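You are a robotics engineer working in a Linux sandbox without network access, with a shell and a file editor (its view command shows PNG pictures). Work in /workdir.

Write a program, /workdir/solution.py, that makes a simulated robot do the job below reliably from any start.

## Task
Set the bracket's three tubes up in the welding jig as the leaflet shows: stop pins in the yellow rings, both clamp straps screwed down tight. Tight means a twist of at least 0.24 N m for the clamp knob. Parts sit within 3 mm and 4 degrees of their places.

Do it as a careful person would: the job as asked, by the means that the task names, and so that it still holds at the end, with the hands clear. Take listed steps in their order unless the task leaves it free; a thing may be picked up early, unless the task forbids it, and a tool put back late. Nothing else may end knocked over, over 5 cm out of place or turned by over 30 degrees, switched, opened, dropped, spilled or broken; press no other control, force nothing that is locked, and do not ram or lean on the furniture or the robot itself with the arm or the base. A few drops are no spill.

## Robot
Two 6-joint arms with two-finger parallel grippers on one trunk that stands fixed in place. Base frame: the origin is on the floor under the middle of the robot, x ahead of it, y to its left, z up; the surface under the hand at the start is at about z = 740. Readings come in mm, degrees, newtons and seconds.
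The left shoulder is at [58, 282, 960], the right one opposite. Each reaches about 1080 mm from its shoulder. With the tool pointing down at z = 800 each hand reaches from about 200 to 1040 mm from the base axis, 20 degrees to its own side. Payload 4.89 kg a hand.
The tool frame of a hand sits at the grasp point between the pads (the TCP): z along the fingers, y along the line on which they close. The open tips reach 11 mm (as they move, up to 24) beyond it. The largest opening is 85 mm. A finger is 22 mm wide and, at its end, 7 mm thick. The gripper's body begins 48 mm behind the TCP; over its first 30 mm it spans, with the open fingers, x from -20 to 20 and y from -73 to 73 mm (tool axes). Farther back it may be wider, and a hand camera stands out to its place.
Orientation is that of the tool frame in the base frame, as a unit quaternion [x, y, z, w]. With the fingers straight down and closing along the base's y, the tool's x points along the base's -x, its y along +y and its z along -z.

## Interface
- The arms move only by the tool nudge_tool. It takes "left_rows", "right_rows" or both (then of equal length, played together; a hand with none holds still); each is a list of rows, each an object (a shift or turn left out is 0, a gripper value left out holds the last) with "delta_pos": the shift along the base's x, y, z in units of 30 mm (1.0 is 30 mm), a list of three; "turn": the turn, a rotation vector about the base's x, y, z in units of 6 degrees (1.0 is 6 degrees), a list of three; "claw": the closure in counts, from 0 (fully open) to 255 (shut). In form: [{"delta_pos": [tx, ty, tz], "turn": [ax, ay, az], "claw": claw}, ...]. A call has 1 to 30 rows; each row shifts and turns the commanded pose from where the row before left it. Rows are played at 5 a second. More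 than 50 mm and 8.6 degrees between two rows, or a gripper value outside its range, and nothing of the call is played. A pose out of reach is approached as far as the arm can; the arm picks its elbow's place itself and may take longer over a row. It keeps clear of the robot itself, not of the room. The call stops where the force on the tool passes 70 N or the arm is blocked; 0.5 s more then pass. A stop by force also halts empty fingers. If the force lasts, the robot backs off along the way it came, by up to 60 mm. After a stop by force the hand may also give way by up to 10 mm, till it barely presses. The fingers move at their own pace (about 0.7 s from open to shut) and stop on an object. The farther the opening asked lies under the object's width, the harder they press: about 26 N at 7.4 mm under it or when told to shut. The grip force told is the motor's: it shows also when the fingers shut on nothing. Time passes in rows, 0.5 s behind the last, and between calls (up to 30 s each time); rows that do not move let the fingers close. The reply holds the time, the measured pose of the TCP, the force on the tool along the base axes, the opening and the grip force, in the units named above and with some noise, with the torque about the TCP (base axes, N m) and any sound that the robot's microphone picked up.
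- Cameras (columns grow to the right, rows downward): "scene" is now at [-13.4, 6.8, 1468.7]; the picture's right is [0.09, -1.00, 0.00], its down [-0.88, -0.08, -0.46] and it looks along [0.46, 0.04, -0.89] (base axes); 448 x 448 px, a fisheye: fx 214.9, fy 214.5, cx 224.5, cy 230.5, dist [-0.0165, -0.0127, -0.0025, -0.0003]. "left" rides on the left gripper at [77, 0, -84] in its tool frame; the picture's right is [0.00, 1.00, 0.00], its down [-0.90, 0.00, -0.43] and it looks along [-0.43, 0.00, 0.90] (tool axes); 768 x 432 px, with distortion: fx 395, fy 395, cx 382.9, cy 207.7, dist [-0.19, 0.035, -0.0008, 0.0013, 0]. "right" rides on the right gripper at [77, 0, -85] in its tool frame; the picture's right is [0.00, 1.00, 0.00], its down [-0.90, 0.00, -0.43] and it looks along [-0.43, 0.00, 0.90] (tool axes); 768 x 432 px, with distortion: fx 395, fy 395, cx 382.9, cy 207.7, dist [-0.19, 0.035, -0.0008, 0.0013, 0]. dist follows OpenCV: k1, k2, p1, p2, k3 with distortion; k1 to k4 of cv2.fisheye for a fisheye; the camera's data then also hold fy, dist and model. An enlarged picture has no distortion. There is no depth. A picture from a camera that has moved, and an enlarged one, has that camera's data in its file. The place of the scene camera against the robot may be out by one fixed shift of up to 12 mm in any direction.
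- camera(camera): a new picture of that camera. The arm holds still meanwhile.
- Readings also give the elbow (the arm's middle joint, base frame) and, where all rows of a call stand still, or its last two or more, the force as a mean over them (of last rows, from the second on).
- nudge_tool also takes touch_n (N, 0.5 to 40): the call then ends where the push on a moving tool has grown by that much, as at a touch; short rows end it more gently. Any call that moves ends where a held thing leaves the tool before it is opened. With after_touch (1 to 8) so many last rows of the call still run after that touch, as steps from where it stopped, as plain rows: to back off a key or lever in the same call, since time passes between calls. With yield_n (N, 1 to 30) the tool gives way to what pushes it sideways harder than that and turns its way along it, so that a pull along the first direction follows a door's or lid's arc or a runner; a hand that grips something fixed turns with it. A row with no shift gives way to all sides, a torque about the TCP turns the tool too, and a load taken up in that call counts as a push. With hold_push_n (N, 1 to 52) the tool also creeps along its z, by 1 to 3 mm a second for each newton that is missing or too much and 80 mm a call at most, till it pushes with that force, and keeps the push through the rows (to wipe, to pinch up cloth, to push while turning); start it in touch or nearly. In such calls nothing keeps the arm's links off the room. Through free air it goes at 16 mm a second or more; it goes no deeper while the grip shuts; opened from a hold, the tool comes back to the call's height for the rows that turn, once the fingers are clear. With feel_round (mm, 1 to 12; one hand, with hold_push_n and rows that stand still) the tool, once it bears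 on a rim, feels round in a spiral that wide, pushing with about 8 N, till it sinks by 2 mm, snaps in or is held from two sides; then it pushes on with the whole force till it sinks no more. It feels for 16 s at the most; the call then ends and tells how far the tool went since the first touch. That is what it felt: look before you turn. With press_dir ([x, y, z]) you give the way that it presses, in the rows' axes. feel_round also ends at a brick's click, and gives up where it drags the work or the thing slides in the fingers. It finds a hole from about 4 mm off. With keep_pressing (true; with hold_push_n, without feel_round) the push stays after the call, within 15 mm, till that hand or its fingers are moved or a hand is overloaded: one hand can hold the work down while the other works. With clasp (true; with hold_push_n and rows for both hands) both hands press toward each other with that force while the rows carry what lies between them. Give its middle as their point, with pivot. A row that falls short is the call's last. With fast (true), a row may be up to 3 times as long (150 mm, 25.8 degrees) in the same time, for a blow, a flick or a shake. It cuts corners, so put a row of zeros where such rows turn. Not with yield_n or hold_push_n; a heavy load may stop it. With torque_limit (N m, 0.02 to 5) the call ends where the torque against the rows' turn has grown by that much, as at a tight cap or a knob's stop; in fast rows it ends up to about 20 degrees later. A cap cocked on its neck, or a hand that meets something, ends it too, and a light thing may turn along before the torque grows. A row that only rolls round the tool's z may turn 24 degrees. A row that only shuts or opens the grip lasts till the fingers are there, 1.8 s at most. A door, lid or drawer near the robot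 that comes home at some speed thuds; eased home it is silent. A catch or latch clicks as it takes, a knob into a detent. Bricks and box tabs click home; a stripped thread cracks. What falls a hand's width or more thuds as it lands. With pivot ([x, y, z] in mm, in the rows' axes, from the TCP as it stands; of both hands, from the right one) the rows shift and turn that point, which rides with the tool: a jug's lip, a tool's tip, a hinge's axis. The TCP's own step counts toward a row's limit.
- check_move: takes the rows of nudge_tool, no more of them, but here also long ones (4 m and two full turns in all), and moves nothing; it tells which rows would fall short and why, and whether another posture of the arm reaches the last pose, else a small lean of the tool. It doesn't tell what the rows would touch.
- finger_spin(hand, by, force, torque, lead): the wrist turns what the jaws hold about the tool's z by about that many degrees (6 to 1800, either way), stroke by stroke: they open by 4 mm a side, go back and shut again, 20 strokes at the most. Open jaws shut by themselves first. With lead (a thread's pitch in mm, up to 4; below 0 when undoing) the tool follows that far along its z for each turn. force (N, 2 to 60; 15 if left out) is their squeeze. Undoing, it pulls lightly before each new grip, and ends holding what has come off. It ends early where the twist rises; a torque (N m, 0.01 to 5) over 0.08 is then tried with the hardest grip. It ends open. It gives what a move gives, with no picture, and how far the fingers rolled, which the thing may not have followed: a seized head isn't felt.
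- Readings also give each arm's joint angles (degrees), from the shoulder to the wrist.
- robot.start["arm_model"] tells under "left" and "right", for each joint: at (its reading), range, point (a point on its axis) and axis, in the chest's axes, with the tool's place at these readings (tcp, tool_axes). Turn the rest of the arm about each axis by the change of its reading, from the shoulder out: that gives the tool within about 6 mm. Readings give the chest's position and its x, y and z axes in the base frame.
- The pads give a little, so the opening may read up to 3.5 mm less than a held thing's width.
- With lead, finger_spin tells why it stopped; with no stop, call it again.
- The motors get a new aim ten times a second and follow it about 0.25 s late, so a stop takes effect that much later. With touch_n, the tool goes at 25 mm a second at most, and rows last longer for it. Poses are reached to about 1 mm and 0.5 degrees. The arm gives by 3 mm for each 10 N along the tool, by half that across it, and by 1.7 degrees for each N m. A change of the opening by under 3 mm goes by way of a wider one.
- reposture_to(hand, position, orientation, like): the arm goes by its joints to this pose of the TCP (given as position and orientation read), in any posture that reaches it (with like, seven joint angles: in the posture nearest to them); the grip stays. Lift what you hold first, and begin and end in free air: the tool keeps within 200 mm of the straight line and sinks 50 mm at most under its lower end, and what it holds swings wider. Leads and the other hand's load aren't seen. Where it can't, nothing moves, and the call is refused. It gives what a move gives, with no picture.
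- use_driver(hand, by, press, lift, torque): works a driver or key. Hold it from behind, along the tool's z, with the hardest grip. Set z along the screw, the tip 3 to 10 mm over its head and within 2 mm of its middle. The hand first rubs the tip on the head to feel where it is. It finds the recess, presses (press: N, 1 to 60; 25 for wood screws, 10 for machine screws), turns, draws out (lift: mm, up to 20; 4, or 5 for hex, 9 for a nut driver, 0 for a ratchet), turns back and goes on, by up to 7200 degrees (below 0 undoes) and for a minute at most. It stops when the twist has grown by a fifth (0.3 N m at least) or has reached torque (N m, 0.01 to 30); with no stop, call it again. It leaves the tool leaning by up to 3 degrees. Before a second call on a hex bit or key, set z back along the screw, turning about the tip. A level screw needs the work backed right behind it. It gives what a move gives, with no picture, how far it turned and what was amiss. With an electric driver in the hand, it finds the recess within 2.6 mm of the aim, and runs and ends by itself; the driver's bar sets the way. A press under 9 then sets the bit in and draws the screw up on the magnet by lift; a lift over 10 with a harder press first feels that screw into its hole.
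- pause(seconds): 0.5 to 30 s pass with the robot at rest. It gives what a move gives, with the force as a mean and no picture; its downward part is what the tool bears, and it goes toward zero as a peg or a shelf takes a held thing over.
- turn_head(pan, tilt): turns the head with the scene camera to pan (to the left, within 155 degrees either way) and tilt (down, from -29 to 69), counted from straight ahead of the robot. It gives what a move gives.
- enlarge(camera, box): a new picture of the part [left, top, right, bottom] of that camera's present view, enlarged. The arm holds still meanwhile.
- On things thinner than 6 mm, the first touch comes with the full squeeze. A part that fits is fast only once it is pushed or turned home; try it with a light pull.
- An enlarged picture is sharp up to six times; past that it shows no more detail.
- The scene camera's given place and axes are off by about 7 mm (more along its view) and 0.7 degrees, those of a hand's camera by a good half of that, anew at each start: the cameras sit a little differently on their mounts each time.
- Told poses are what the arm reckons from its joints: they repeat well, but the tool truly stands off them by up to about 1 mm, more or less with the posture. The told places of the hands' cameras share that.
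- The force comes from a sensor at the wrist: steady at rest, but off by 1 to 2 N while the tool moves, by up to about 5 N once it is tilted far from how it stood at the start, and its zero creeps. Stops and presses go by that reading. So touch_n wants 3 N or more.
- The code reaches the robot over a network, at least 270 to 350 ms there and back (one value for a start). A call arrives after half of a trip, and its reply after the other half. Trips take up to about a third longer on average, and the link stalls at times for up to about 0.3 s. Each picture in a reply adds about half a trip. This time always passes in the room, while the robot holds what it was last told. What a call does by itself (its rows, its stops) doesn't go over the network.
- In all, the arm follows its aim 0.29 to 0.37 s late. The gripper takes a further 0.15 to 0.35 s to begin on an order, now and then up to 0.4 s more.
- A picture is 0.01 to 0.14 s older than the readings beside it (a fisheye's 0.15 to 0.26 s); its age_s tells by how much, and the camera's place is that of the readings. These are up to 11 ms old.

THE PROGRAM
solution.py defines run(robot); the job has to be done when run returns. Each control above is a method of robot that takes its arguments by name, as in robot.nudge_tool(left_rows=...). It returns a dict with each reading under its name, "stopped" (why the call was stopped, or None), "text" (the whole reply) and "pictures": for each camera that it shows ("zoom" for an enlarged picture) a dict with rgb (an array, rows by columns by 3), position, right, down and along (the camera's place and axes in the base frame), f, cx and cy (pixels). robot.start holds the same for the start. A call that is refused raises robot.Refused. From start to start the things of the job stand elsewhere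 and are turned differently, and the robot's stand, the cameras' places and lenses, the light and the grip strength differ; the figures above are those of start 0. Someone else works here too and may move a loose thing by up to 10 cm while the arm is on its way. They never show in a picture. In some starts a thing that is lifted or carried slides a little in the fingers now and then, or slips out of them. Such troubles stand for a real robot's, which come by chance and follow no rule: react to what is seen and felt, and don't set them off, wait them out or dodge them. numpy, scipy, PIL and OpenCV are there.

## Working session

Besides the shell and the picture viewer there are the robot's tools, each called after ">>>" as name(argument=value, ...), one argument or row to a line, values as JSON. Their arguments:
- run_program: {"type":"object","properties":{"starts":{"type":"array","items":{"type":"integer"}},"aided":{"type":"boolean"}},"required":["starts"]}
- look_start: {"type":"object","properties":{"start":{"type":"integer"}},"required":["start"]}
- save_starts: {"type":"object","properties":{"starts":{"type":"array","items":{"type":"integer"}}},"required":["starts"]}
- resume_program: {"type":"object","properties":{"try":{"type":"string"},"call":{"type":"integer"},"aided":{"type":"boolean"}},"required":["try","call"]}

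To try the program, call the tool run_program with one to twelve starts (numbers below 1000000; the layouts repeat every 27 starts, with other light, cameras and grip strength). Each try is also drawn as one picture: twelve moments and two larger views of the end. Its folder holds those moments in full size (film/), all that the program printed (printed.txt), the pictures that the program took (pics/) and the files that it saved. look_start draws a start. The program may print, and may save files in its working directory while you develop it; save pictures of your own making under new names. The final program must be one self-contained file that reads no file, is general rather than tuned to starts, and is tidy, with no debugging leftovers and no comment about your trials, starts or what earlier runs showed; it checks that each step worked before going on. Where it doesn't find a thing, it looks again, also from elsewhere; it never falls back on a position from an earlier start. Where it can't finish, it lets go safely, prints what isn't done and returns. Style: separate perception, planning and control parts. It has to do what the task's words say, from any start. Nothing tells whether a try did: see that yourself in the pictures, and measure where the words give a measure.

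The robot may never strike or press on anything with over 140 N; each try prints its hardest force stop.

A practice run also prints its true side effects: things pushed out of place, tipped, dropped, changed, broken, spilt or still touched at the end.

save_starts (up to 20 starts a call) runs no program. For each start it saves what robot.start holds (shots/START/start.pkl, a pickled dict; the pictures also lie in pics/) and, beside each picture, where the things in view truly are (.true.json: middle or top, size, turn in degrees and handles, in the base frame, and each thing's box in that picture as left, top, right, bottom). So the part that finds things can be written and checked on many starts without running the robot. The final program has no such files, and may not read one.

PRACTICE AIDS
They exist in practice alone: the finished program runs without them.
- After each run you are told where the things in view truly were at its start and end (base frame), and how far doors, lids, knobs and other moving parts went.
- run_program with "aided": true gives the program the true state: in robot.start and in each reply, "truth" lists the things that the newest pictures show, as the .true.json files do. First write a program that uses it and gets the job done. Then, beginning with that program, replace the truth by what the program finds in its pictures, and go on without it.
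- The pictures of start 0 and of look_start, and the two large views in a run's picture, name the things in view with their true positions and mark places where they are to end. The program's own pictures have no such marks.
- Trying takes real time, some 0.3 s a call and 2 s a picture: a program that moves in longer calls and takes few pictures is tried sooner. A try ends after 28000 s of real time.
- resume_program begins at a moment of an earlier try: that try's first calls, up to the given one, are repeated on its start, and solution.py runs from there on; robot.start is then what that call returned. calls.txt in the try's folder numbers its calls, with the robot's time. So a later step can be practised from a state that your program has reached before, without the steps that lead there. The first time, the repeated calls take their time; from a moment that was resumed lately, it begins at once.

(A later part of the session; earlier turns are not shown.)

```bash
cd /workdir && wc -l src/*.py && cat src/g_job.py
```

```text
  170 src/a_geometry.py
  213 src/b_models.py
  198 src/c_view.py
  415 src/d_parts.py
  366 src/e_plan.py
  288 src/f_control.py
  385 src/g_job.py
 2035 total


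# ======================================================================================
# The job
# ======================================================================================


@dataclass(eq=False)
class Step:
    """A part's place in the jig, and how far aside of it the part is lowered to clear its neighbours."""
    name: str
    kind: Kind
    place: np.ndarray
    aside: tuple = (0, 0, 0)

    def targets(self, jig):
        options = equivalents(self.kind, jig @ self.place)
        if self.kind is LONG:
            options += [(set_on(LONG, frame(pose[:3, 3], turn("y", -lean)[:3, :3] @ pose[:3, :3]), jig[2, 3]), lean)
                        for pose, _ in options for lean in (5, 10, 15)]
        return options


STEPS = [
    Step("stop pin for the long tube", PIN, frame(RINGS[0] + 17.5 * UP)),
    Step("stop pin for the short tube", PIN, frame(RINGS[1] + 17.5 * UP)),
    Step("long tube", LONG, shift(75, -12.5, 12.5) @ turn("z", 90), -sum(SLIDES[LONG])),
    Step("short tube", SHORT, shift(-25, 100, 12.5), -sum(SLIDES[SHORT])),
    Step("brace", BRACE, shift(18.66, 43.66, 12.5) @ turn("z", -45), -sum(SLIDES[BRACE])),
    Step("stop pin for the brace", PIN, frame(RINGS[2] + 17.5 * UP), (-2, -2, 0)),
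    Step("strap on the long tube", STRAP, CLAMPS[0] @ shift(0, 0, 29)),
    Step("strap on the short tube", STRAP, CLAMPS[1] @ shift(0, 0, 29)),
    Step("knob on the long tube's strap", KNOB, CLAMPS[0] @ shift(0, 0, 52)),
    Step("knob on the short tube's strap", KNOB, CLAMPS[1] @ shift(0, 0, 52)),
]
FREE_HEIGHTS = {PIN: 14.0, STRAP: STUD_TOP - 25, KNOB: STUD_TOP - 40}
SCREWED_DOWN = 7.0
TRIES = 12


class Job:
    def __init__(self, robot):
        link = Link(robot)
        self.arms = {name: Arm(link, name) for name in ("right", "left")}
        self.reach = {name: arm.kinematics for name, arm in self.arms.items()}
        self.arm = self.arms["left"]
        self.scene = Scene(shift(850, 20, 756))
        self.done, self.amiss = {}, set()
        self.last_seen, self.troubled = None, False
        self.slants = cycle((20, -40, 70, 0))

    # ---- getting about

    def travel(self, tool, opening=None):
        arm = self.arm
        load = None if arm.load is None else apply(arm.load.in_hand, arm.load.kind.skin)
        route = plan_route(self.scene, arm.kinematics, arm.pose, tool, max(arm.opening, opening or 0), load)
        if route is None:
            raise Mishap("there is no way past the leaflet")
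        arm.follow(route, opening)

    def park(self):
        side = np.sign(self.arm.kinematics.shoulder[1])
        self.travel(moved(FINGERS_DOWN, (560, side * 500, 1080)), WIDEST)

    def stand_back(self):
        side = np.sign(self.arm.kinematics.shoulder[1])
        self.travel(moved(FINGERS_DOWN, (self.scene.jig[0, 3] - 220, side * 60, 1150)), WIDEST)
        return True

    def use(self, hand):
        """Makes this the working arm; the other waits at its side."""
        if self.arm.name != hand:
            self.park()
            self.arm = self.arms[hand]
        return self.arm

    # ---- looking

    def find_jig(self):
        for place in ((680, -60, 1120), (660, 60, 1100), (720, -160, 1100), (760, 0, 1060)):
            self.travel(moved(turn("z", 10) @ FINGERS_DOWN, place), WIDEST)
            view = self.arm.look()
            jig = match_holes(view, self.scene.jig, (180, 220), range(-20, 21, 2))
            if len(Sighting.of(view, jig).places) >= 8:
                self.scene = Scene(jig)
                return
        raise Mishap("the jig is not to be seen")

    def calibrate_camera(self):
        """Looks at the jig from five sides to learn how the working arm's camera sits; returns the jig and the views."""
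        arm, jig = self.arm, self.scene.jig
        sightings = []
        for tool in calibration_poses(arm.kinematics, jig):
            self.travel(tool, WIDEST)
            sightings.append(Sighting.of(arm.look(), jig))
        sightings = [sighting for sighting in sightings if len(sighting.places) >= 6]
        if len(sightings) < 3:
            raise Mishap(f"the {arm.name} camera does not show the jig well enough")
        arm.mount, jig = calibrate(sightings, jig)
        views = [sighting.view for sighting in sightings]
        for view in views:
            view.pose = view.told @ arm.mount
        arm.wood = wood_colour(views, jig)
        for view in views:
            view.wood = arm.wood
        return jig, views

    def get_bearings(self):
        self.use("right")
        self.find_jig()
        first, views = self.calibrate_camera()
        self.scene = Scene(first)
        self.use("left")
        second, more = self.calibrate_camera()
        self.scene = Scene(between(first, second, 0.5))
        leaflet = find_leaflet(views + more, self.scene.jig)
        trace("jig", self.scene.jig[:3, 3], first[:3, 3] - second[:3, 3], "leaflet", None if leaflet is None else leaflet[:2, 3])
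        if leaflet is not None:
            self.scene.leaflet = LEAFLET.at(leaflet)
        self.search(KINDS, apply(self.scene.jig, (0, 500, 0)))
        return True

    def look_over(self, points, distance, across, hand=None):
        """Two views of the points, from either side along `across`."""
        def looks(name):
            plans = [plan_look(self.scene, self.reach[name], self.arms[name].pose, points, side * across - UP, distance)
                     for side in (0.5, -0.5)]
            return sorted(plans, key=lambda plan: plan[1])

        hands = [hand] if hand else list(self.arms)
        hand = min(hands, key=lambda name: sum(cost for _, cost in looks(name)) + 12 * (name != self.arm.name))
        views = []
        for tool, _ in looks(hand):
            if tool is not None:
                self.use(hand)
                self.travel(tool, WIDEST)
                view = self.arm.look()
                view.pose = self.scene.jig @ inverse(jig_from_here(view, self.scene.jig)) @ view.pose
                views.append(view)
        return views

    def inspect(self, kind, pose, hand=None, aslant=0):
        """Two close views of a part's place, from both its sides."""
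        across = turn("z", aslant + (0 if kind.round else heading(pose[:3, 0])))[:3, 1]
        return self.look_over(apply(pose, kind.points), 170 + np.ptp(kind.points[:, 0]) / 5, across, hand)

    def search(self, kinds, near, anew=False):
        """Looks over the bench piece by piece, from `near` outward, until none of these kinds is missing.

        A search anew looks from other sides than before, and makes do with a partial sight of a part.
        """
        centres = apply(self.scene.jig, corners((-90, 150), (-380, 0, 380), [0]))
        across = 0.85 * turn("z", next(self.slants))[:3, 0] if anew else np.array([0, 0.5, 0])
        for centre in sorted(centres, key=lambda centre: norm((centre - near) * [0.3, 1, 0])):
            if not set(kinds) & set(self.scene.missing()):
                return
            refresh(self.look_over(centre + corners((-125, 125), (-210, 210), [0]), 380, across), self.scene, anew)
            trace("search", centre, [(p.kind.name[-5:], p.centre.round().tolist(), round(lean_of(p.kind, p.pose))) for p in self.scene.parts if not p.placed])

    def look_again(self, kind):
        """Finds a part that is no longer where it was: first close by, then all over the bench."""
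        near = self.scene.jig[:3, 3] if self.last_seen is None else np.array([*self.last_seen[:2], self.scene.jig[2, 3]])
        if kind in self.scene.missing():
            refresh(self.look_over(near + corners((-90, 90), (-130, 130), [0]), 290, np.array([0, 0.8, 0])), self.scene)
        self.search([kind], near)
        if not self.scene.loose(kind):
            self.search([kind], near, anew=True)

    def see_load(self):
        """Looks where the held part truly is, for it may have slid in the fingers; returns the view."""
        load, view = self.arm.load, self.arm.look()
        match = fit_in_hand(view, self.scene, load.kind, load.pose)
        trace("in hand", match.good, round(match.share, 2), *(np.round(v, 1) for v in difference(load.pose, match.pose)), "jig", jig_from_here(view, self.scene.jig)[:3, 3] - self.scene.jig[:3, 3], truth_error(load.kind, match.pose))
        if match.good:
            load.pose = match.pose
        return view

    def sits(self, part):
        """Whether the pictures show a placed part where it should be; a second pair of them has to confirm a no."""
        return any(is_in_place(self.inspect(part.kind, part.pose, aslant=aslant), self.scene, part) for aslant in (0, 50))

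    # ---- handling a part

    def choose(self, parts, targets):
        """Of the loose parts, the one that is easiest to bring to its targets, and the hand for it."""
        plans = {part: plan_move(self.scene, self.reach, part, targets(part)) for part in parts}
        costs = {part: plan.cost + 10 * (not plan.final) + 2 * (plan.hand != self.arm.name)
                 for part, plan in plans.items() if plan is not None}
        part = min(parts, key=lambda part: costs.get(part, np.inf))
        return part, plans[part].hand if part in costs else None

    def pick(self, parts, targets):
        """Takes one of the parts in hand; returns where it is to go, and whether that is one of its targets."""
        part, hand = self.choose(parts, targets)
        self.last_seen = part.centre
        refresh(self.inspect(part.kind, part.pose, hand), self.scene)
        if part not in self.scene.parts:
            raise Mishap(f"the {part.kind.name} is no longer where it was")
        plan = plan_move(self.scene, self.reach, part, targets(part))
        if plan is None:
            self.make_room(part)
            raise Mishap(f"the {part.kind.name} could not be gripped where it lay")
        arm, tool = self.use(plan.hand), plan.source @ plan.hold
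        self.travel(tool @ shift(0, 0, -APPROACH), plan.opening)
        match = Fitter([arm.look()], self.scene, part).fit(part.kind, part.pose, [3, 3, 0.5, 0.01, 0.01, 3])
        trace("pick", part.kind.name, part.centre, round(lean_of(part.kind, part.pose)), plan.hand, plan.final, round(plan.cost, 1),
              "tilt", round(angle_between(tool[:3, 2], -UP)), "corr", match.pose[:3, 3] - part.centre, round(match.share, 2), truth_error(part.kind, match.pose))
        if not match.good or norm(match.pose[:3, 3] - part.centre) > 5:
            raise Mishap(f"the {part.kind.name} has been moved")
        target, tool = plan.target @ inverse(plan.source) @ part.pose, match.pose @ inverse(part.pose) @ tool
        self.scene.tried += list(finger_places(tool))
        close_in(arm, part.kind, tool)
        close = Fitter([arm.look()], self.scene, part).fit(part.kind, match.pose, [2, 2, 0.5, 0.01, 0.01, 2])
        trace("close", close.good, round(close.share, 2), close.seen, close.pose[:3, 3] - match.pose[:3, 3])
        if close.share < 0.45 or not (close.good or part.kind.round):
            raise Mishap(f"the {part.kind.name} has been moved")
        self.scene.parts.remove(part)
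        take(arm, part.kind, tool, match.pose, plan.final)
        return target, plan.final

    def make_room(self, part):
        """Pushes a part to where it can be gripped; failing that, notes that its loose neighbours have to go."""
        push = plan_push(self.scene, self.reach, part)
        if push is None:
            for other in self.scene.parts:
                other.in_the_way |= other is not part and not other.placed and part.gap_to(other) < 35
            return
        trace("push", part.kind.name, part.centre, push.hand, push.by, "tilt", round(angle_between(push.tool[:3, 2], -UP)))
        arm = self.use(push.hand)
        self.travel(moved(push.tool, 50 * UP), 0)
        shove(arm, push.tool, push.by)
        part.pose = moved(part.pose, push.by)

    def place(self, step, target):
        load, aside = self.arm.load, self.scene.jig[:3, :3] @ step.aside
        self.travel(load.tool_for(lifted(self.scene, step.kind, moved(target, aside))))
        jig = jig_from_here(self.see_load(), self.scene.jig)
        goal = jig @ inverse(self.scene.jig) @ target
        if step.kind.round:
            goal = frame(goal[:3, 3]) @ turn("z", heading(load.pose[:3, 0]))
        load.settle(lifted(self.scene, step.kind, moved(goal, aside)))
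        if step.kind in FREE_HEIGHTS:
            insert(load, goal, aside, FREE_HEIGHTS[step.kind])
        else:
            lower_tube(load, goal, aside)
        if load.height_over(goal) > 3:
            self.see_load()
        if load.height_over(goal) > 4.5:
            raise Mishap(f"the {step.kind.name} stuck {load.height_over(goal):.0f} mm over its seat")
        if step.kind not in FREE_HEIGHTS:
            slide_home(load, goal, jig)
        trace("placed", load.pose[:3, 3] - goal[:3, 3], self.arm.reading("wrist_force"))
        let_go(self.arm)

    def put_aside(self, pose):
        load = self.arm.load
        self.travel(load.tool_for(lifted(self.scene, load.kind, pose)))
        set_down(load, pose)
        rest = set_on(load.kind, levelled(load.kind, load.pose), self.scene.jig[2, 3] + BENCH_LEVEL)
        self.scene.parts.append(Part(load.kind, rest))
        let_go(self.arm)

    def tighten(self, knob):
        stroke = plan_stroke(self.scene, self.reach, knob)
        if stroke is None:
            raise Mishap("neither hand can turn the knob")
        arm = self.use(stroke.hand)
        hold = turn("z", (stroke.first + stroke.last) / 2) @ stroke.hold
        self.travel(frame(knob.centre) @ hold @ shift(0, 0, -APPROACH), KNOB.width + 11)
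        centre = apply(jig_from_here(arm.look(), self.scene.jig) @ inverse(self.scene.jig), knob.centre)
        close_in(arm, KNOB, frame(centre) @ hold)
        Screwing(arm, stroke, centre).tighten()
        let_go(arm)

    def recover(self):
        """Gets the working hand empty and clear of things, whatever it was doing."""
        arm, load = self.arm, self.arm.load
        if load is not None:
            self.last_seen, load.least_width = load.pose[:3, 3], THINNEST_GRIP
        if load is not None and load.held and not arm.feel(moved(arm.pose, 30 * UP), 15.0):
            spot = plan_set_down(self.scene, arm.kinematics, Part(load.kind, load.pose), load.in_hand)
            self.put_aside(load.origin if spot is None else spot)
        elif load is not None or apply(arm.pose, hand_skin(WIDEST)[0])[:, 2].min() < self.scene.jig[2, 3] + CLEAR_LEVEL - 20:
            let_go(arm)

    # ---- the steps

    def fetch(self, step):
        """Makes the next move that brings a part to the step's place; returns the part once it sits there."""
        self.look_again(step.kind)
        strays = self.scene.strays()
        in_the_way = [part for part in self.scene.parts if part.in_the_way or (part in strays and part.kind is not step.kind)]
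        if in_the_way:
            self.put_aside(self.pick(in_the_way, partial(spare_places, self.scene))[0])
            return None
        parts = strays or self.scene.loose(step.kind)
        if not parts:
            raise Mishap(f"no {step.kind.name} is to be seen")
        target, final = self.pick(parts, lambda part: step.targets(self.scene.jig))
        if not final:
            self.put_aside(target)
            return None
        self.place(step, target)
        part = Part(step.kind, self.scene.jig @ step.place, placed=True)
        self.scene.parts.append(part)
        self.last_seen = part.centre
        if not self.sits(part):
            part.placed = False
            refresh(self.inspect(part.kind, part.pose), self.scene)
            raise Mishap(f"the {step.name} does not sit in its place")
        return part

    def do(self, step):
        """Works on the step, and tells whether it is done."""
        if step in self.done:
            return True
        trace("==", step.name, self.arm.link.readings["clock"])
        part = next((part for part in self.scene.parts if part.placed and part not in self.done.values()), None)
        part = part or self.fetch(step)
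        if part is None:
            return False
        if step.kind is KNOB:
            self.tighten(part)
            part.pose = moved(self.scene.jig @ step.place, -SCREWED_DOWN * UP)
            if not self.sits(part):
                raise Mishap(f"the {step.name} is tight but not down on its strap")
        self.done[step] = part
        return True

    def resting_on(self, step):
        """The step, and the later ones whose parts would have to come out with its part."""
        steps = [step]
        for later in STEPS[STEPS.index(step) + 1:]:
            if later in self.done and any(self.done[later].gap_to(self.done[earlier]) < 3 for earlier in steps):
                steps.append(later)
        return steps

    def review(self):
        """Looks over the whole jig, and takes back the steps whose parts have been disturbed."""
        views = self.look_over(apply(self.scene.jig, PLATE.points), 300, np.array([0, 0.7, 0]))
        for step in STEPS:
            if step in self.done and not is_in_place(views, self.scene, self.done[step]) and not self.sits(self.done[step]):
                print(f"Trouble: the {step.name} has been disturbed.")
                self.last_seen, steps = self.done[step].centre, self.resting_on(step)
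                if any(later.kind is KNOB for later in steps):
                    self.amiss.add(step)
                else:
                    for later in steps:
                        self.done.pop(later).placed = False
        return True

    def attempt(self, action, *arguments):
        """Repeats an action, clearing up after each mishap, until it tells that it is done or the tries are used up."""
        for _ in range(TRIES):
            try:
                if self.troubled:
                    self.recover()
                    self.troubled = False
                if action(*arguments):
                    return True
            except Mishap as mishap:
                print(f"Trouble: {mishap}.")
                self.troubled = True
        return False

    def carry_out(self, steps):
        """Does the steps in their order until a review finds them all done."""
        for _ in range(3):
            if not all(self.attempt(self.do, step) for step in steps) or not self.attempt(self.review):
                break
            if all(step in self.done for step in steps):
                return True
        return False

    def run(self):
        if self.attempt(self.get_bearings) and self.carry_out([step for step in STEPS if step.kind is not KNOB]):
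            self.carry_out(STEPS)
        self.attempt(self.stand_back)
        undone = [step.name for step in STEPS if step not in self.done or step in self.amiss]
        print("Not done: " + ", ".join(undone) + "." if undone else "The bracket is set up and both knobs are tight.")


def run(robot):
    Job(robot).run()
```

```bash
cd /workdir && cat src/e_plan.py src/f_control.py
```

```text
# ======================================================================================
# Planning: grasps, places to look from, and ways to get there
# ======================================================================================

APPROACH = 70.0
CLEAR_LEVEL = 78.0


def gaps(points, needs, solids, within=20.0):
    """The room left between the points and each solid that is near them."""
    low, high = points.min(0) - within, points.max(0) + within
    found = []
    for solid in solids:
        if (solid.high > low).all() and (solid.low < high).all():
            near = ((points > solid.low - within) & (points < solid.high + within)).all(1)
            if near.any():
                found.append((solid.distance(points[near]) - needs[near]).min())
    return np.array(found)


def hand_gaps(tools, opening, solids):
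    points, needs = hand_skin(round(opening))
    return gaps(np.vstack([apply(tool, points) for tool in tools]), np.tile(needs, len(tools)), solids)


def finger_places(tools):
    """About where the two fingertips are for each tool pose."""
    return np.stack([tools[..., :3, :] @ [0, side, 20, 1] for side in (20, -20)], -2)


def crowding(tool, width, opening, solids, own, slides=()):
    """The cost of how near the hand comes to things as it closes in on a part or leaves it; the bench comes first."""
    closed = hand_gaps([tool] + [moved(tool, -sum(slides[i:])) for i in range(len(slides))], width, solids[1:])
    if (closed < 0.6).any():
        return np.inf
    swept = [tool @ shift(0, 0, -back) for back in (0, 8, 18, 35, APPROACH)]
    room = np.r_[closed, hand_gaps(swept, opening, solids[1:] + own)]
    floor = np.r_[hand_gaps([tool], width, solids[:1]), hand_gaps([tool], opening, solids[:1])]
    if (np.r_[room, floor] < 0.6).any():
        return np.inf
    return float(np.sum(np.maximum(5 - np.r_[room, floor], 0) ** 2) / 8 + 2 * np.sum(np.maximum(2.5 - room, 0) ** 2))


def strain(arm, tools):
    """The cost of each tool pose for the arm; infinite where it is out of reach."""
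    postures = arm.postures(tools)
    lean = np.degrees(np.arccos(np.clip(-tools[..., 2, 2], -1, 1)))
    roll = np.abs(postures[..., 5])
    across = -np.sign(arm.shoulder[1]) * tools[..., 1, 3]
    cost = ((lean / 22) ** 2 + (np.maximum(30 - arm.spare_reach(postures), 0) / 12) ** 2
            + roll / 200 + (np.maximum(roll - 150, 0) / 12) ** 2 + (np.maximum(across - 150, 0) / 80) ** 2)
    return np.where(arm.reaches(tools) & (across < 340), cost, np.inf)


@lru_cache(maxsize=None)
def holds(kind):
    """Ways to hold a kind of part, as the tool's poses in the part's frame, and their costs."""
    tip = finger_tip(kind.width)
    options = []
    if kind.round:
        seats = [(1, 8, 0.0), (1, 3, 1.0), (8, 6, 0.7)] if kind is PIN else [(5, 7, 0.0), (5, 3, 1.0), (-1, 5, 3.0)]
        for (height, depth, cost), tilt, flip in product(seats, [*range(0, 91, 10), 125, 135, 145], (0, 180)):
            hold = shift(0, 0, height) @ turn("y", tilt) @ turn("z", flip) @ FINGERS_DOWN @ shift(0, 0, depth - tip)
            options.append((hold, cost))
    else:
        length, _, top = kind.points.max(0)
        pad = corners(np.linspace(-11, 11, 12), [0], np.linspace(tip - 38, tip, 39))
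        floors = [(-5, 0.0), (1.2, 0.3)] if kind is STRAP else [(3, 0.0), (9, 1.5)]
        for (floor, cost), tilt, flip in product(floors, range(-60, 61, 10), (0, 180)):
            hold = turn("y", tilt) @ turn("z", flip) @ FINGERS_DOWN
            hold = moved(hold, UP * (floor - top - apply(hold, pad)[:, 2].min()))
            touching = apply(hold, pad)[np.abs(apply(hold, pad)[:, 2]) <= top]
            for offset in (0, 7, -7, 14, -14, 24, -24, 36, -36, 50, -50):
                if abs(offset) < 0.5 * length:
                    options.append((moved(hold, (offset - touching[:, 0].mean(), 0, 0)),
                                    cost + 60 / len(touching) + (offset / 15) ** 2))
    return np.array([hold for hold, _ in options]), np.array([cost for _, cost in options])


def equivalents(kind, pose):
    """The poses in which the part fills the same space, each with a cost of nothing."""
    if kind.round:
        if abs(pose[2, 2]) < 0.7:
            pose = pose @ turn("z", heading(inverse(pose)[:2, 2]))
        return [(pose @ turn("z", spin), 0.0) for spin in range(0, 360, 15)]
    return [(right_way_up(kind, pose) @ turn("z", spin), 0.0) for spin in ((0,) if kind is BRACE else (0, 180))]


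@dataclass
class Transfer:
    """One hand's taking of a part from `source` to `target`."""
    hand: str
    hold: np.ndarray
    source: np.ndarray
    target: np.ndarray
    opening: float
    cost: float
    final: bool


def lifted(scene, kind, pose):
    """The part raised straight up until it is clear of all that stands on the jig."""
    return moved(pose, UP * max(scene.jig[2, 3] + CLEAR_LEVEL - bottom_of(kind, pose), 0))


def plan_transfer(scene, arms, part, sources, targets, limit=60.0, final=True):
    """The cheapest direct transfer, or None; sources and targets are (pose, cost) pairs."""
    kind, solids, own = part.kind, scene.obstacles(part), part.solids()
    grips, grip_costs = holds(kind)
    openings = [(14, 0.0), (7, 2.0)] + [(24, 2.0), (36, 3.0)] * (kind.round and not final)
    slides = SLIDES[kind] @ scene.jig[:3, :3].T if final and kind in SLIDES else ()
    best = None

    def strains(arm, options):
        poses = np.array([pose for pose, _ in options])
        rises = np.array([lifted(scene, kind, pose) for pose in poses])
        tools = poses[None] @ grips[:, None]
        free = arm.reaches(tools @ shift(0, 0, -APPROACH)) & arm.reaches((0.5 * (poses + rises))[None] @ grips[:, None])
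        repeats = sum(np.linalg.norm(finger_places(tools)[..., 0, :] - place, axis=-1) < 6 for place in scene.tried)
        return np.where(free, strain(arm, tools) + [cost for _, cost in options] + 6 * repeats, np.inf)

    def cheapest(grip, options, costs, openings, bound, taken):
        choice = (bound, None, None)
        for index in np.argsort(costs):
            for opening, extra in openings:
                if costs[index] + extra < choice[0]:
                    pose = options[index][0]
                    near = (Part(kind, pose).solids(), slides) if taken else (own,)
                    cost = crowding(pose @ grip, kind.width, kind.width + opening, solids, *near)
                    choice = min(choice, (costs[index] + extra + cost, pose, kind.width + opening), key=lambda entry: entry[0])
        return choice

    for hand, arm in arms.items() if sources and targets else ():
        taking, putting = strains(arm, sources), strains(arm, targets)
        least = grip_costs + taking.min(1) + putting.min(1)
        for i in np.argsort(least):
            if least[i] >= limit:
                break
            take, source, opening = cheapest(grips[i], sources, taking[i], openings, limit - grip_costs[i] - putting[i].min(), False)
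            if source is not None:
                put, target, _ = cheapest(grips[i], targets, putting[i], [(8, 0.0)], limit - grip_costs[i] - take, True)
                if target is not None:
                    limit = grip_costs[i] + take + put
                    best = Transfer(hand, grips[i], source, target, opening, limit, final)
    return best


def room_around(scene, part, pose):
    """How far each point on the part, in this pose, is from all else; the bench's edge counts too."""
    skin = apply(pose, part.kind.skin)
    local = apply(inverse(scene.jig), skin)[:, :2]
    near = [solid for solid in scene.obstacles(part)[1:] if (solid.high > skin.min(0) - 30).all() and (solid.low < skin.max(0) + 30).all()]
    return np.min([*(local - BENCH.low[:2]).T + 10, *(BENCH.high[:2] - local).T, *(solid.distance(skin) for solid in near)], 0)


def free_spots(scene, part):
    """Poses for the part on clear bench, handy ones first; a round part that is upside down is laid on its side."""
    kind, attitude = part.kind, frame(axes=levelled(part.kind, part.pose)[:3, :3])
    rest = set_on(kind, turn("y", 90) if kind.round and attitude[2, 2] < 0.7 else attitude, scene.jig[2, 3] + BENCH_LEVEL)
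    places = apply(scene.jig, corners(np.arange(-170, 140, 30), np.arange(-480, 481, 30), [0])) * [1, 1, 0]
    order = np.linalg.norm(places[:, :2] - part.centre[:2], axis=1) + 2 * np.maximum(places[:, 0] - 800, 0)
    for place in places[np.argsort(order)]:
        poses = [moved(turn("z", yaw) @ rest, place) for yaw in ((0,) if kind.round and rest[2, 2] > 0.7 else range(0, 360, 45))]
        poses = [pose for pose in poses if room_around(scene, part, pose).min() > 28]
        if poses:
            yield poses


def spare_places(scene, part):
    """Targets for a part that only has to get out of the way."""
    return [option for spot in islice(free_spots(scene, part), 0, 24, 4) for pose in spot for option in equivalents(part.kind, pose)]


def loose_fits(part):
    """Poses into which the shutting fingers would level or swivel the part; such a grip will do for the way to clear bench."""
    kind = part.kind
    rest = set_on(kind, levelled(kind, part.pose), bottom_of(kind, part.pose))
    poses = [rest] if lean_of(kind, part.pose) > 5 else []
    if kind.round and abs(rest[2, 2]) < 0.7:
        middle = apply(rest, (kind.points.min(0) + kind.points.max(0)) / 2)
        poses += [frame(middle) @ turn("z", swivel) @ frame(axes=rest[:3, :3]) for swivel in (-60, -30, 30, 60, 90)]
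    return [(twin, 4.0) for pose in poses for twin, _ in equivalents(kind, pose)]


def plan_tipping(scene, arms, part):
    """A transfer that takes a bar by its upper edge and leans it over on clear bench, so that it falls flat."""
    kind, pose = part.kind, right_way_up(part.kind, part.pose)
    source = shift(*pose[:2, 3], bottom_of(kind, pose) + 21.5) @ turn("z", heading(pose[:3, 0]))
    lean = turn("x", -55 * np.sign(roll_of(pose)))
    targets = [(shift(*rest[:2, 3], scene.jig[2, 3] + BENCH_LEVEL + 32) @ turn("z", heading(rest[:3, 0])) @ lean, 0.0)
               for spot in islice(free_spots(scene, part), 0, 40, 4) for rest in spot]
    return plan_transfer(scene, arms, part, [(source, 0.0)], targets, final=False)


def plan_move(scene, arms, part, targets):
    """The next transfer that brings a part to one of the targets, by way of clear bench if need be."""
    kind, sources = part.kind, equivalents(part.kind, part.pose)
    direct = plan_transfer(scene, arms, part, sources, targets)
    if direct is not None and direct.cost < 22:
        return direct
    if not kind.round and abs(roll_of(right_way_up(kind, part.pose))) > 22:
        return plan_tipping(scene, arms, part) or direct
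    sources += loose_fits(part)
    escape = plan_transfer(scene, arms, part, sources, spare_places(scene, part), final=False)
    for spot in islice(free_spots(scene, part), 0, 24, 4) if escape is not None else ():
        onward = [(pose, plan_transfer(scene, arms, part, equivalents(kind, pose), targets, 25)) for pose in spot]
        stops = [(twin, plan.cost) for pose, plan in onward if plan is not None for twin, _ in equivalents(kind, pose)]
        first = plan_transfer(scene, arms, part, sources, stops, 80.0 if direct is None else direct.cost - 10, final=False)
        if first is not None:
            return first
    return direct or escape


@dataclass
class Push:
    """Shut fingers that come down at `tool` and shove a part over the bench `by` a shift."""
    hand: str
    tool: np.ndarray
    by: np.ndarray


def pushing_tools(part, way):
    """Tool poses with the shut fingers just behind a part that is to go this way."""
    level = max(bottom_of(part.kind, part.pose) + 2.5, apply(part.pose, part.kind.points)[:, 2].max() - 11)
    for yaw, tilt in product((0, 90, 180, 270), range(-60, 61, 10)):
        tool = turn("z", heading(way) + yaw) @ turn("y", tilt) @ FINGERS_DOWN
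        tips = apply(tool, np.vstack([pad.points for pad in fingers(0)[:2]]))
        tool = moved(tool, [*part.centre[:2], level] - tips[tips[:, 2] < tips[:, 2].min() + 0.1].mean(0))
        while (hand_gaps([tool], 0, part.solids()) < 4).any():
            tool = moved(tool, -3 * way)
        yield tool


def plan_push(scene, arms, part):
    """A push that brings a part which no grip can get at nearer, or out from between other things."""
    def awkwardness(by):
        distance = min(norm((part.centre + by - arm.shoulder)[:2]) for arm in arms.values())
        return 10 * (room_around(scene, part, moved(part.pose, by)) < 20).mean() + max(distance - 820, 0) / 20 + norm(by) / 100

    along = heading(part.pose[:3, 2 if part.kind.round and abs(part.pose[2, 2]) < 0.7 else 0])
    shifts = [length * turn("z", along + way)[:3, 0] for way in (0, 90, 180, 270) for length in (40, 80, 120, 160)]
    least, shares = min(room_around(scene, part, part.pose).min(), 6) - 1.5, np.linspace(0, 1, 17)
    for by in sorted(shifts, key=awkwardness):
        if all(room_around(scene, part, moved(part.pose, share * by)).min() > least for share in shares):
            paths = [np.array([moved(tool, 50 * UP), moved(tool, 20 * UP), *(moved(tool, share * by) for share in shares)])
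                     for tool in pushing_tools(part, by / norm(by))]
            options = [(strain(arm, path).max(), hand, path) for hand, arm in arms.items() for path in paths]
            for cost, hand, path in sorted(options, key=lambda option: option[0]):
                if np.isfinite(cost) and (hand_gaps(path, 0, scene.obstacles(part)) > 2).all():
                    return Push(hand, path[2], by)
    return None


def plan_set_down(scene, arm, part, in_hand):
    """A pose on clear bench for a part that is in the hand already."""
    solids = scene.obstacles()
    for spot in islice(free_spots(scene, part), 40):
        poses = [frame(pose[:3, 3]) @ turn("z", spin) @ frame(axes=pose[:3, :3])
                 for pose in spot for spin in (range(0, 360, 30) if len(spot) == 1 and part.kind.round else (0,))]
        costs = strain(arm, np.array(poses) @ inverse(in_hand))
        best = poses[costs.argmin()]
        if costs.min() < 12 and (hand_gaps([best @ inverse(in_hand)], part.kind.width + 9, solids[1:]) > 4).all():
            return best
    return None


def calibration_poses(arm, jig):
    """Tool poses that show the jig from different sides and with the hand turned differently."""
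    bearing, side = heading(jig[:3, 3] - arm.shoulder), np.sign(arm.shoulder[1])
    for yaw, tilt, distance in ((0, 0, 400), (0, 25, 250), (90 * side, -5, 300), (-90 * side, -5, 300), (-150 * side, -35, 330)):
        attitude = turn("z", bearing + yaw) @ turn("y", -tilt) @ FINGERS_DOWN
        camera = attitude @ CAMERA @ turn("x", 7)
        posture = arm.postures(moved(attitude, jig[:3, 3] - distance * camera[:3, 2] - camera[:3, 3]))
        posture[1] -= max(15 - arm.spare_reach(posture), 0)
        yield arm.pose(posture)


@lru_cache(maxsize=None)
def outlooks():
    """Tool attitudes that put a point well above the fingers in the picture, and the line of sight of each."""
< truncated lines 283-320 >
...leg(a, b):
        steps = max(norm(arm.pose(a)[:3, 3] - arm.pose(b)[:3, 3]) / 35, np.abs(a - b)[[0, 3, 4, 5]].sum() / 7.5)
        postures = np.linspace(a, b, int(np.ceil(steps)) + 1)[1:]
        postures[:, 1] -= np.maximum(3 - arm.spare_reach(postures), 0)
        return [arm.pose(posture) for posture in postures]

    hang = max(pose[2, 3] - apply(pose, points)[:, 2].min() for pose in [start] + leg(first, last))
    cruise = scene.jig[2, 3] + CLEAR_LEVEL + hang
    for back, rise in ((0, 0), (50, 0), (100, 30), (200, 60), (300, 150)):
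        stations = [first, first.copy(), first.copy(), last.copy(), last.copy(), last]
        for station in stations[1:5]:
            station[2] = max(station[2], cruise + rise)
        for station in stations[2:4]:
            station[1] = min(station[1], max(station[1] - back, 520))
        route = [pose for a, b in zip(stations, stations[1:]) for pose in leg(a, b)]
        least = min([12.0, *(min(gaps(apply(pose, points), needs, [scene.leaflet]), default=12) - 2 for pose in (start, end))])
        if all((gaps(apply(pose, points), needs, [scene.leaflet]) >= least).all() for pose in route):
            return route[:-1] + [end]
    return None


@dataclass
class Stroke:
    """A hand's grip on a knob in the knob's frame, and the turns about the stud between which it can screw."""
    hand: str
    hold: np.ndarray
    first: float
    last: float


def plan_stroke(scene, arms, knob):
    """The longest stroke with the most upright hand; far studs need the hand to lean."""
    solids, spins = scene.obstacles(knob), np.arange(360, -360, -6)
    options = []
    for (hand, arm), tilt, flip in product(arms.items(), range(0, 41, 5), (0, 180)):
        hold = shift(0, 0, 5) @ turn("y", tilt) @ turn("z", flip) @ FINGERS_DOWN @ shift(0, 0, 7 - finger_tip(KNOB.width))
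        tools = np.array([frame(knob.centre) @ turn("z", spin) @ hold for spin in spins])
        free = arm.reaches(tools, 12, 8) & arm.reaches(tools @ shift(0, 0, -APPROACH))
        edges = np.flatnonzero(np.diff(np.r_[0, free, 0]))
        for begin, end in zip(edges[::2], edges[1::2] - 1):
            if end - begin >= 8:
                options.append((tilt / 5 + 40 / (end - begin) + strain(arm, tools[begin:end]).mean() / 4,
                                tools[begin:end + 1:3], Stroke(hand, hold, spins[begin], spins[end])))
    for _, tools, stroke in sorted(options, key=lambda option: option[0]):
        if not (hand_gaps([moved(tool, -7 * UP) for tool in tools], KNOB.width + 12, solids) < 2).any():
            return stroke
    return None


# ======================================================================================
# Control: moving, feeling, gripping and screwing
# ======================================================================================

TWIST_AIMED_AT, TWIST_ENOUGH = 0.42, 0.30
THREAD_PITCH = 1.25
THINNEST_GRIP = 5.0


class Mishap(Exception):
    """Something did not go as planned; the job looks again and has another try."""


class Link:
    """The robot and its newest readings."""

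    def __init__(self, robot):
        self.robot, self.readings = robot, robot.start

    def nudge(self, hand, rows, **options):
        try:
            self.readings = self.robot.nudge_tool(**{hand + "_rows": rows}, **options)
        except self.robot.Refused as refusal:
            raise Mishap(f"a move was refused ({refusal})") from refusal
        return self.readings["stopped"]


class Arm:
    def __init__(self, link, name):
        self.link, self.name = link, name
        start = link.robot.start
        self.kinematics = Kinematics(start["arm_model"][name], np.array(start["chest position"]))
        self.mount, self.wood = np.eye(4), None
        self.load, self.gripping = None, False
        self.aim = self.pose

    def reading(self, name):
        return np.array(self.link.readings[f"{self.name}_{name}"], float)

    @property
    def pose(self):
        return frame(self.reading("position"), Rotation.from_quat(self.reading("orientation")).as_matrix())

    @property
    def opening(self):
        return float(self.reading("gripper_width"))

    def look(self):
        picture = self.link.robot.camera(camera=self.name)["pictures"][self.name]
        return View(picture, self.mount, self.pose, self.opening, self.wood)

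    def play(self, rows, **options):
        """Plays the rows and returns why they were stopped, if they were."""
        stopped = None
        while rows and not stopped:
            stopped, rows = self.link.nudge(self.name, rows[:30], **options), rows[30:]
            if stopped or (not rows and norm(difference(self.pose, self.aim)[0]) > 8):
                self.aim = self.pose
            if self.load is not None and not self.load.held:
                raise Mishap(f"the {self.load.kind.name} slipped out of the fingers")
        return stopped

    def rows_along(self, poses, stride):
        """The rows that lead the arm's aim along the poses."""
        rows = []
        for pose in poses:
            offset, rotation = difference(self.aim, pose)
            count = int(max(norm(offset) // stride, norm(rotation) // 8.4)) + 1
            rows += [{"delta_pos": list(offset / count / 30), "turn": list(rotation / count / 6)}] * count
            self.aim = pose
        return rows

    def follow(self, poses, opening=None):
        """Goes through free air along the poses."""
        rows = self.rows_along(poses, 40) + [{}]
        if opening is not None:
            rows[0] = {**rows[0], "claw": claw_for(opening)}
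        stopped = self.play(rows)
        offset, rotation = difference(self.pose, poses[-1])
        if norm(offset) > 1.5 or norm(rotation) > 1.5:
            self.aim = self.pose
        if stopped or norm(offset) > 8 or norm(rotation) > 4:
            raise Mishap(f"the {self.name} arm did not get where it should ({stopped or 'it fell short'})")

    def settle(self, pose):
        """Goes to the pose and takes out what error is left."""
        for tolerance in (0.5, 0.8):
            offset, rotation = difference(self.pose, pose)
            if norm(offset) > tolerance or norm(rotation) > tolerance:
                self.aim = self.pose
                self.follow([pose])

    def feel(self, pose, force=5.0, creep=0.0):
        """Goes slowly toward the pose, creeping over the last `creep` mm; tells whether it touched something."""
        way = norm(difference(self.aim, pose)[0])
        rows = self.rows_along([between(self.aim, pose, 1 - creep / way)], 4) if way > creep else []
        rows += self.rows_along([pose], 1.4) if creep else []
        return bool(self.play(rows, touch_n=force))

    def feel_round(self, radius):
        self.play([{}] * 3, hold_push_n=7, feel_round=radius, press_dir=[0, 0, -1])
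        self.aim = self.pose

    def set_opening(self, opening):
        self.gripping = opening == 0
        self.play([{"claw": claw_for(opening)}])

    def twist_about(self, centre):
        """The torque on the hand about the upright line through the centre."""
        lever = (self.pose[:3, 3] - centre) / 1000
        return float((self.reading("torque") + np.cross(lever, self.reading("wrist_force")))[2])


def claw_for(opening):
    return int(np.clip(round(255 - 3 * opening), 0, 255))


class Load:
    """A part in a hand."""

    def __init__(self, arm, kind, pose, least_width):
        self.arm, self.kind, self.least_width = arm, kind, least_width
        self.pose = self.origin = pose

    @property
    def pose(self):
        return self.arm.pose @ self.in_hand

    @pose.setter
    def pose(self, pose):
        self.in_hand = inverse(self.arm.pose) @ pose

    @property
    def held(self):
        return self.arm.opening > self.least_width - 2

    def tool_for(self, pose):
        return pose @ inverse(self.in_hand)

    def settle(self, pose):
        self.arm.settle(self.tool_for(pose))

    def feel(self, pose, force=5.0, creep=30.0):
        return self.arm.feel(self.tool_for(pose), force, creep)

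    def height_over(self, pose):
        return self.pose[2, 3] - pose[2, 3]


def close_in(arm, kind, tool):
    """Brings the open fingers along their length to either side of a part."""
    arm.settle(tool @ shift(0, 0, -APPROACH))
    if arm.feel(tool, 4.0):
        if (tool[:3, 3] - arm.pose[:3, 3]) @ tool[:3, 2] > 3:
            raise Mishap(f"the fingers met something on their way to the {kind.name}")
        arm.follow([moved(arm.pose, 0.7 * UP)])


def take(arm, kind, tool, pose, squarely):
    """Grips a part that is at `pose` when the tool is at `tool`, and eases it up."""
    least_width, most_width = (kind.width - 4, kind.width + 4) if squarely else (THINNEST_GRIP, arm.opening - 3)
    arm.set_opening(0)
    if not least_width <= arm.opening <= most_width:
        raise Mishap(f"the fingers shut to {arm.opening:.0f} mm, which is not the {kind.name}")
    across = arm.pose[:3, 1]
    arm.load = Load(arm, kind, moved(pose, across * (across @ (arm.pose[:3, 3] - tool[:3, 3]))), least_width)
    if arm.feel(moved(arm.pose, 16 * UP), 15.0):
        raise Mishap(f"the {kind.name} does not come up freely")


def let_go(arm):
    """Opens the fingers a little and draws them back along their length."""
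    arm.load = None
    if arm.gripping:
        arm.set_opening(arm.opening + 9)
    arm.feel(arm.pose @ shift(0, 0, -25), 10.0)
    arm.play(arm.rows_along([arm.pose @ shift(0, 0, -30)], 40) + [{}])


def shove(arm, tool, by):
    """Brings the shut fingers down behind a part and pushes it along."""
    arm.settle(moved(tool, 50 * UP))
    if arm.feel(tool, 4.0):
        raise Mishap("the fingers came down on something")
    arm.feel(moved(tool, by), 15.0)
    arm.feel(moved(arm.pose, -4 * by / norm(by) + 4 * UP), 15.0)
    arm.follow([moved(arm.pose, 50 * UP)])


def set_down(load, pose):
    """Lowers the part onto the bench; a rolled hand leaves its lower finger room to open."""
    if not load.feel(moved(pose, -25 * UP), creep=32):
        raise Mishap(f"the {load.kind.name} found no support")
    if abs(load.arm.pose[2, 1]) > 0.3:
        load.arm.follow([moved(load.arm.pose, 4 * UP)])


def lower_tube(load, goal, aside):
    """Lowers a tube onto the jig beside its place; one that hangs askew is pressed level."""
    load.settle(moved(goal, aside + 40 * UP))
    load.feel(moved(goal, aside - 12 * UP), 6.0, creep=18)
    if load.height_over(goal) > 2.5:
        load.feel(moved(goal, aside - 15 * UP), 14.0)


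def slide_home(load, goal, jig):
    """Slides a tube against its stops both ways; once more, a little higher, if it ends short of them."""
    ways, level = np.sign(SLIDES[load.kind]) @ jig[:3, :3].T, load.pose[2, 3]
    for lift in (0.6, 1.5):
        for way, other in zip(ways, ways[::-1]):
            load.settle(frame([*load.pose[:2, 3], level + lift] - 0.8 * other, goal[:3, :3]))
            ahead = (goal[:3, 3] - load.pose[:3, 3]) @ way
            if not load.feel(moved(load.pose, (max(ahead, 0) + 14) * way), 7.0):
                raise Mishap(f"the {load.kind.name} met no stop")
        load.feel(moved(load.pose, 7 * sum(ways)), 10.0)
        if (ways @ (goal[:3, 3] - load.pose[:3, 3])).max() < 1.0:
            break
    load.feel(moved(load.pose, -3 * UP), 4.0)


def insert(load, goal, aside, free_height):
    """Lowers a pin into its hole, or a strap or knob over its stud; they meet at `free_height` over the goal."""
    start = moved(goal, (free_height + 6) * UP)
    if load.feel(moved(start, aside), creep=0):
        raise Mishap(f"the {load.kind.name} came down on something")
    if np.any(aside):
        load.feel(start, 8.0)
    load.settle(start)
    load.feel(moved(goal, -6 * UP), creep=44)
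    if load.height_over(goal) > 3:
        load.arm.feel_round(4)
    if load.height_over(goal) < -5 or norm((load.pose - goal)[:2, 3]) > 6:
        raise Mishap(f"the {load.kind.name} missed its seat")


class Screwing:
    """A hand at work on a knob that stands on its stud; the open fingers are round the knob at first."""

    def __init__(self, arm, stroke, centre):
        self.arm, self.stroke, self.centre = arm, stroke, centre
        self.hold, self.spin = stroke.hold, (stroke.first + stroke.last) / 2
        self.turned, self.idle_twist = 0.0, 0.0

    def arc(self, end, pitch):
        spins = np.linspace(self.spin, end, int(abs(end - self.spin) // 8) + 2)[1:]
        return [frame(self.centre + UP * pitch * (spin - self.spin) / 360) @ turn("z", spin) @ self.hold for spin in spins]

    def regrip(self):
        """Goes back with open fingers and grips anew; the knob's lobes set the hand a little off its axis."""
        arm = self.arm
        arm.set_opening(KNOB.width + 11)
        self.hold = self.stroke.hold
        arm.follow(self.arc(self.stroke.first, 0))
        self.spin, self.idle_twist = self.stroke.first, arm.twist_about(self.centre)
        arm.set_opening(0)
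        if abs(arm.opening - KNOB.width) > 4:
            raise Mishap("the fingers missed the knob")
        self.hold = self.hold @ shift(0, np.clip((inverse(arm.aim) @ arm.pose)[1, 3], -2, 2), 0)

    def advance(self, degrees, **options):
        """Turns the knob on; returns whether that was stopped, and the twist that the knob then takes."""
        if not self.arm.gripping or self.spin - self.stroke.last < 6:
            self.regrip()
        end = max(self.stroke.last, self.spin - degrees)
        stopped = self.arm.play(self.arm.rows_along(self.arc(end, THREAD_PITCH), 40) + [{}], **options)
        middle = (self.spin + end) / 2
        made = self.spin - middle - wrapped(heading((self.arm.aim @ inverse(self.hold))[:3, 0]) - middle)
        self.spin, self.turned = self.spin - made, self.turned + made
        self.centre = self.centre - UP * THREAD_PITCH * made / 360
        trace(f"turned {self.turned:.0f} torque {self.arm.twist_about(self.centre) - self.idle_twist:.2f} {degrees} {bool(stopped)} F {self.arm.reading('wrist_force')} w {self.arm.opening} dy {(inverse(self.stroke.hold) @ self.hold)[1, 3]:.1f}")
        return bool(stopped), self.arm.twist_about(self.centre) - self.idle_twist

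    def tighten(self):
        """Runs the knob down in long strokes, and goes on in small steps once it begins to resist.

        A weak grip skips over the knob's lobes short of the twist aimed at; a lesser one, felt repeatedly, will then do.
        """
        small_steps, twists = 0, []
        while self.turned < 3200:
            stopped, twist_now = self.advance(5) if small_steps else self.advance(220, torque_limit=0.15)
            if small_steps:
                twists.append(twist_now)
                if twist_now > TWIST_AIMED_AT or sum(felt > TWIST_ENOUGH for felt in twists) >= 6:
                    return
            small_steps = 16 if stopped or twist_now > 0.15 else max(small_steps - 1, 0)
        raise Mishap("the knob turns without getting tight")
```

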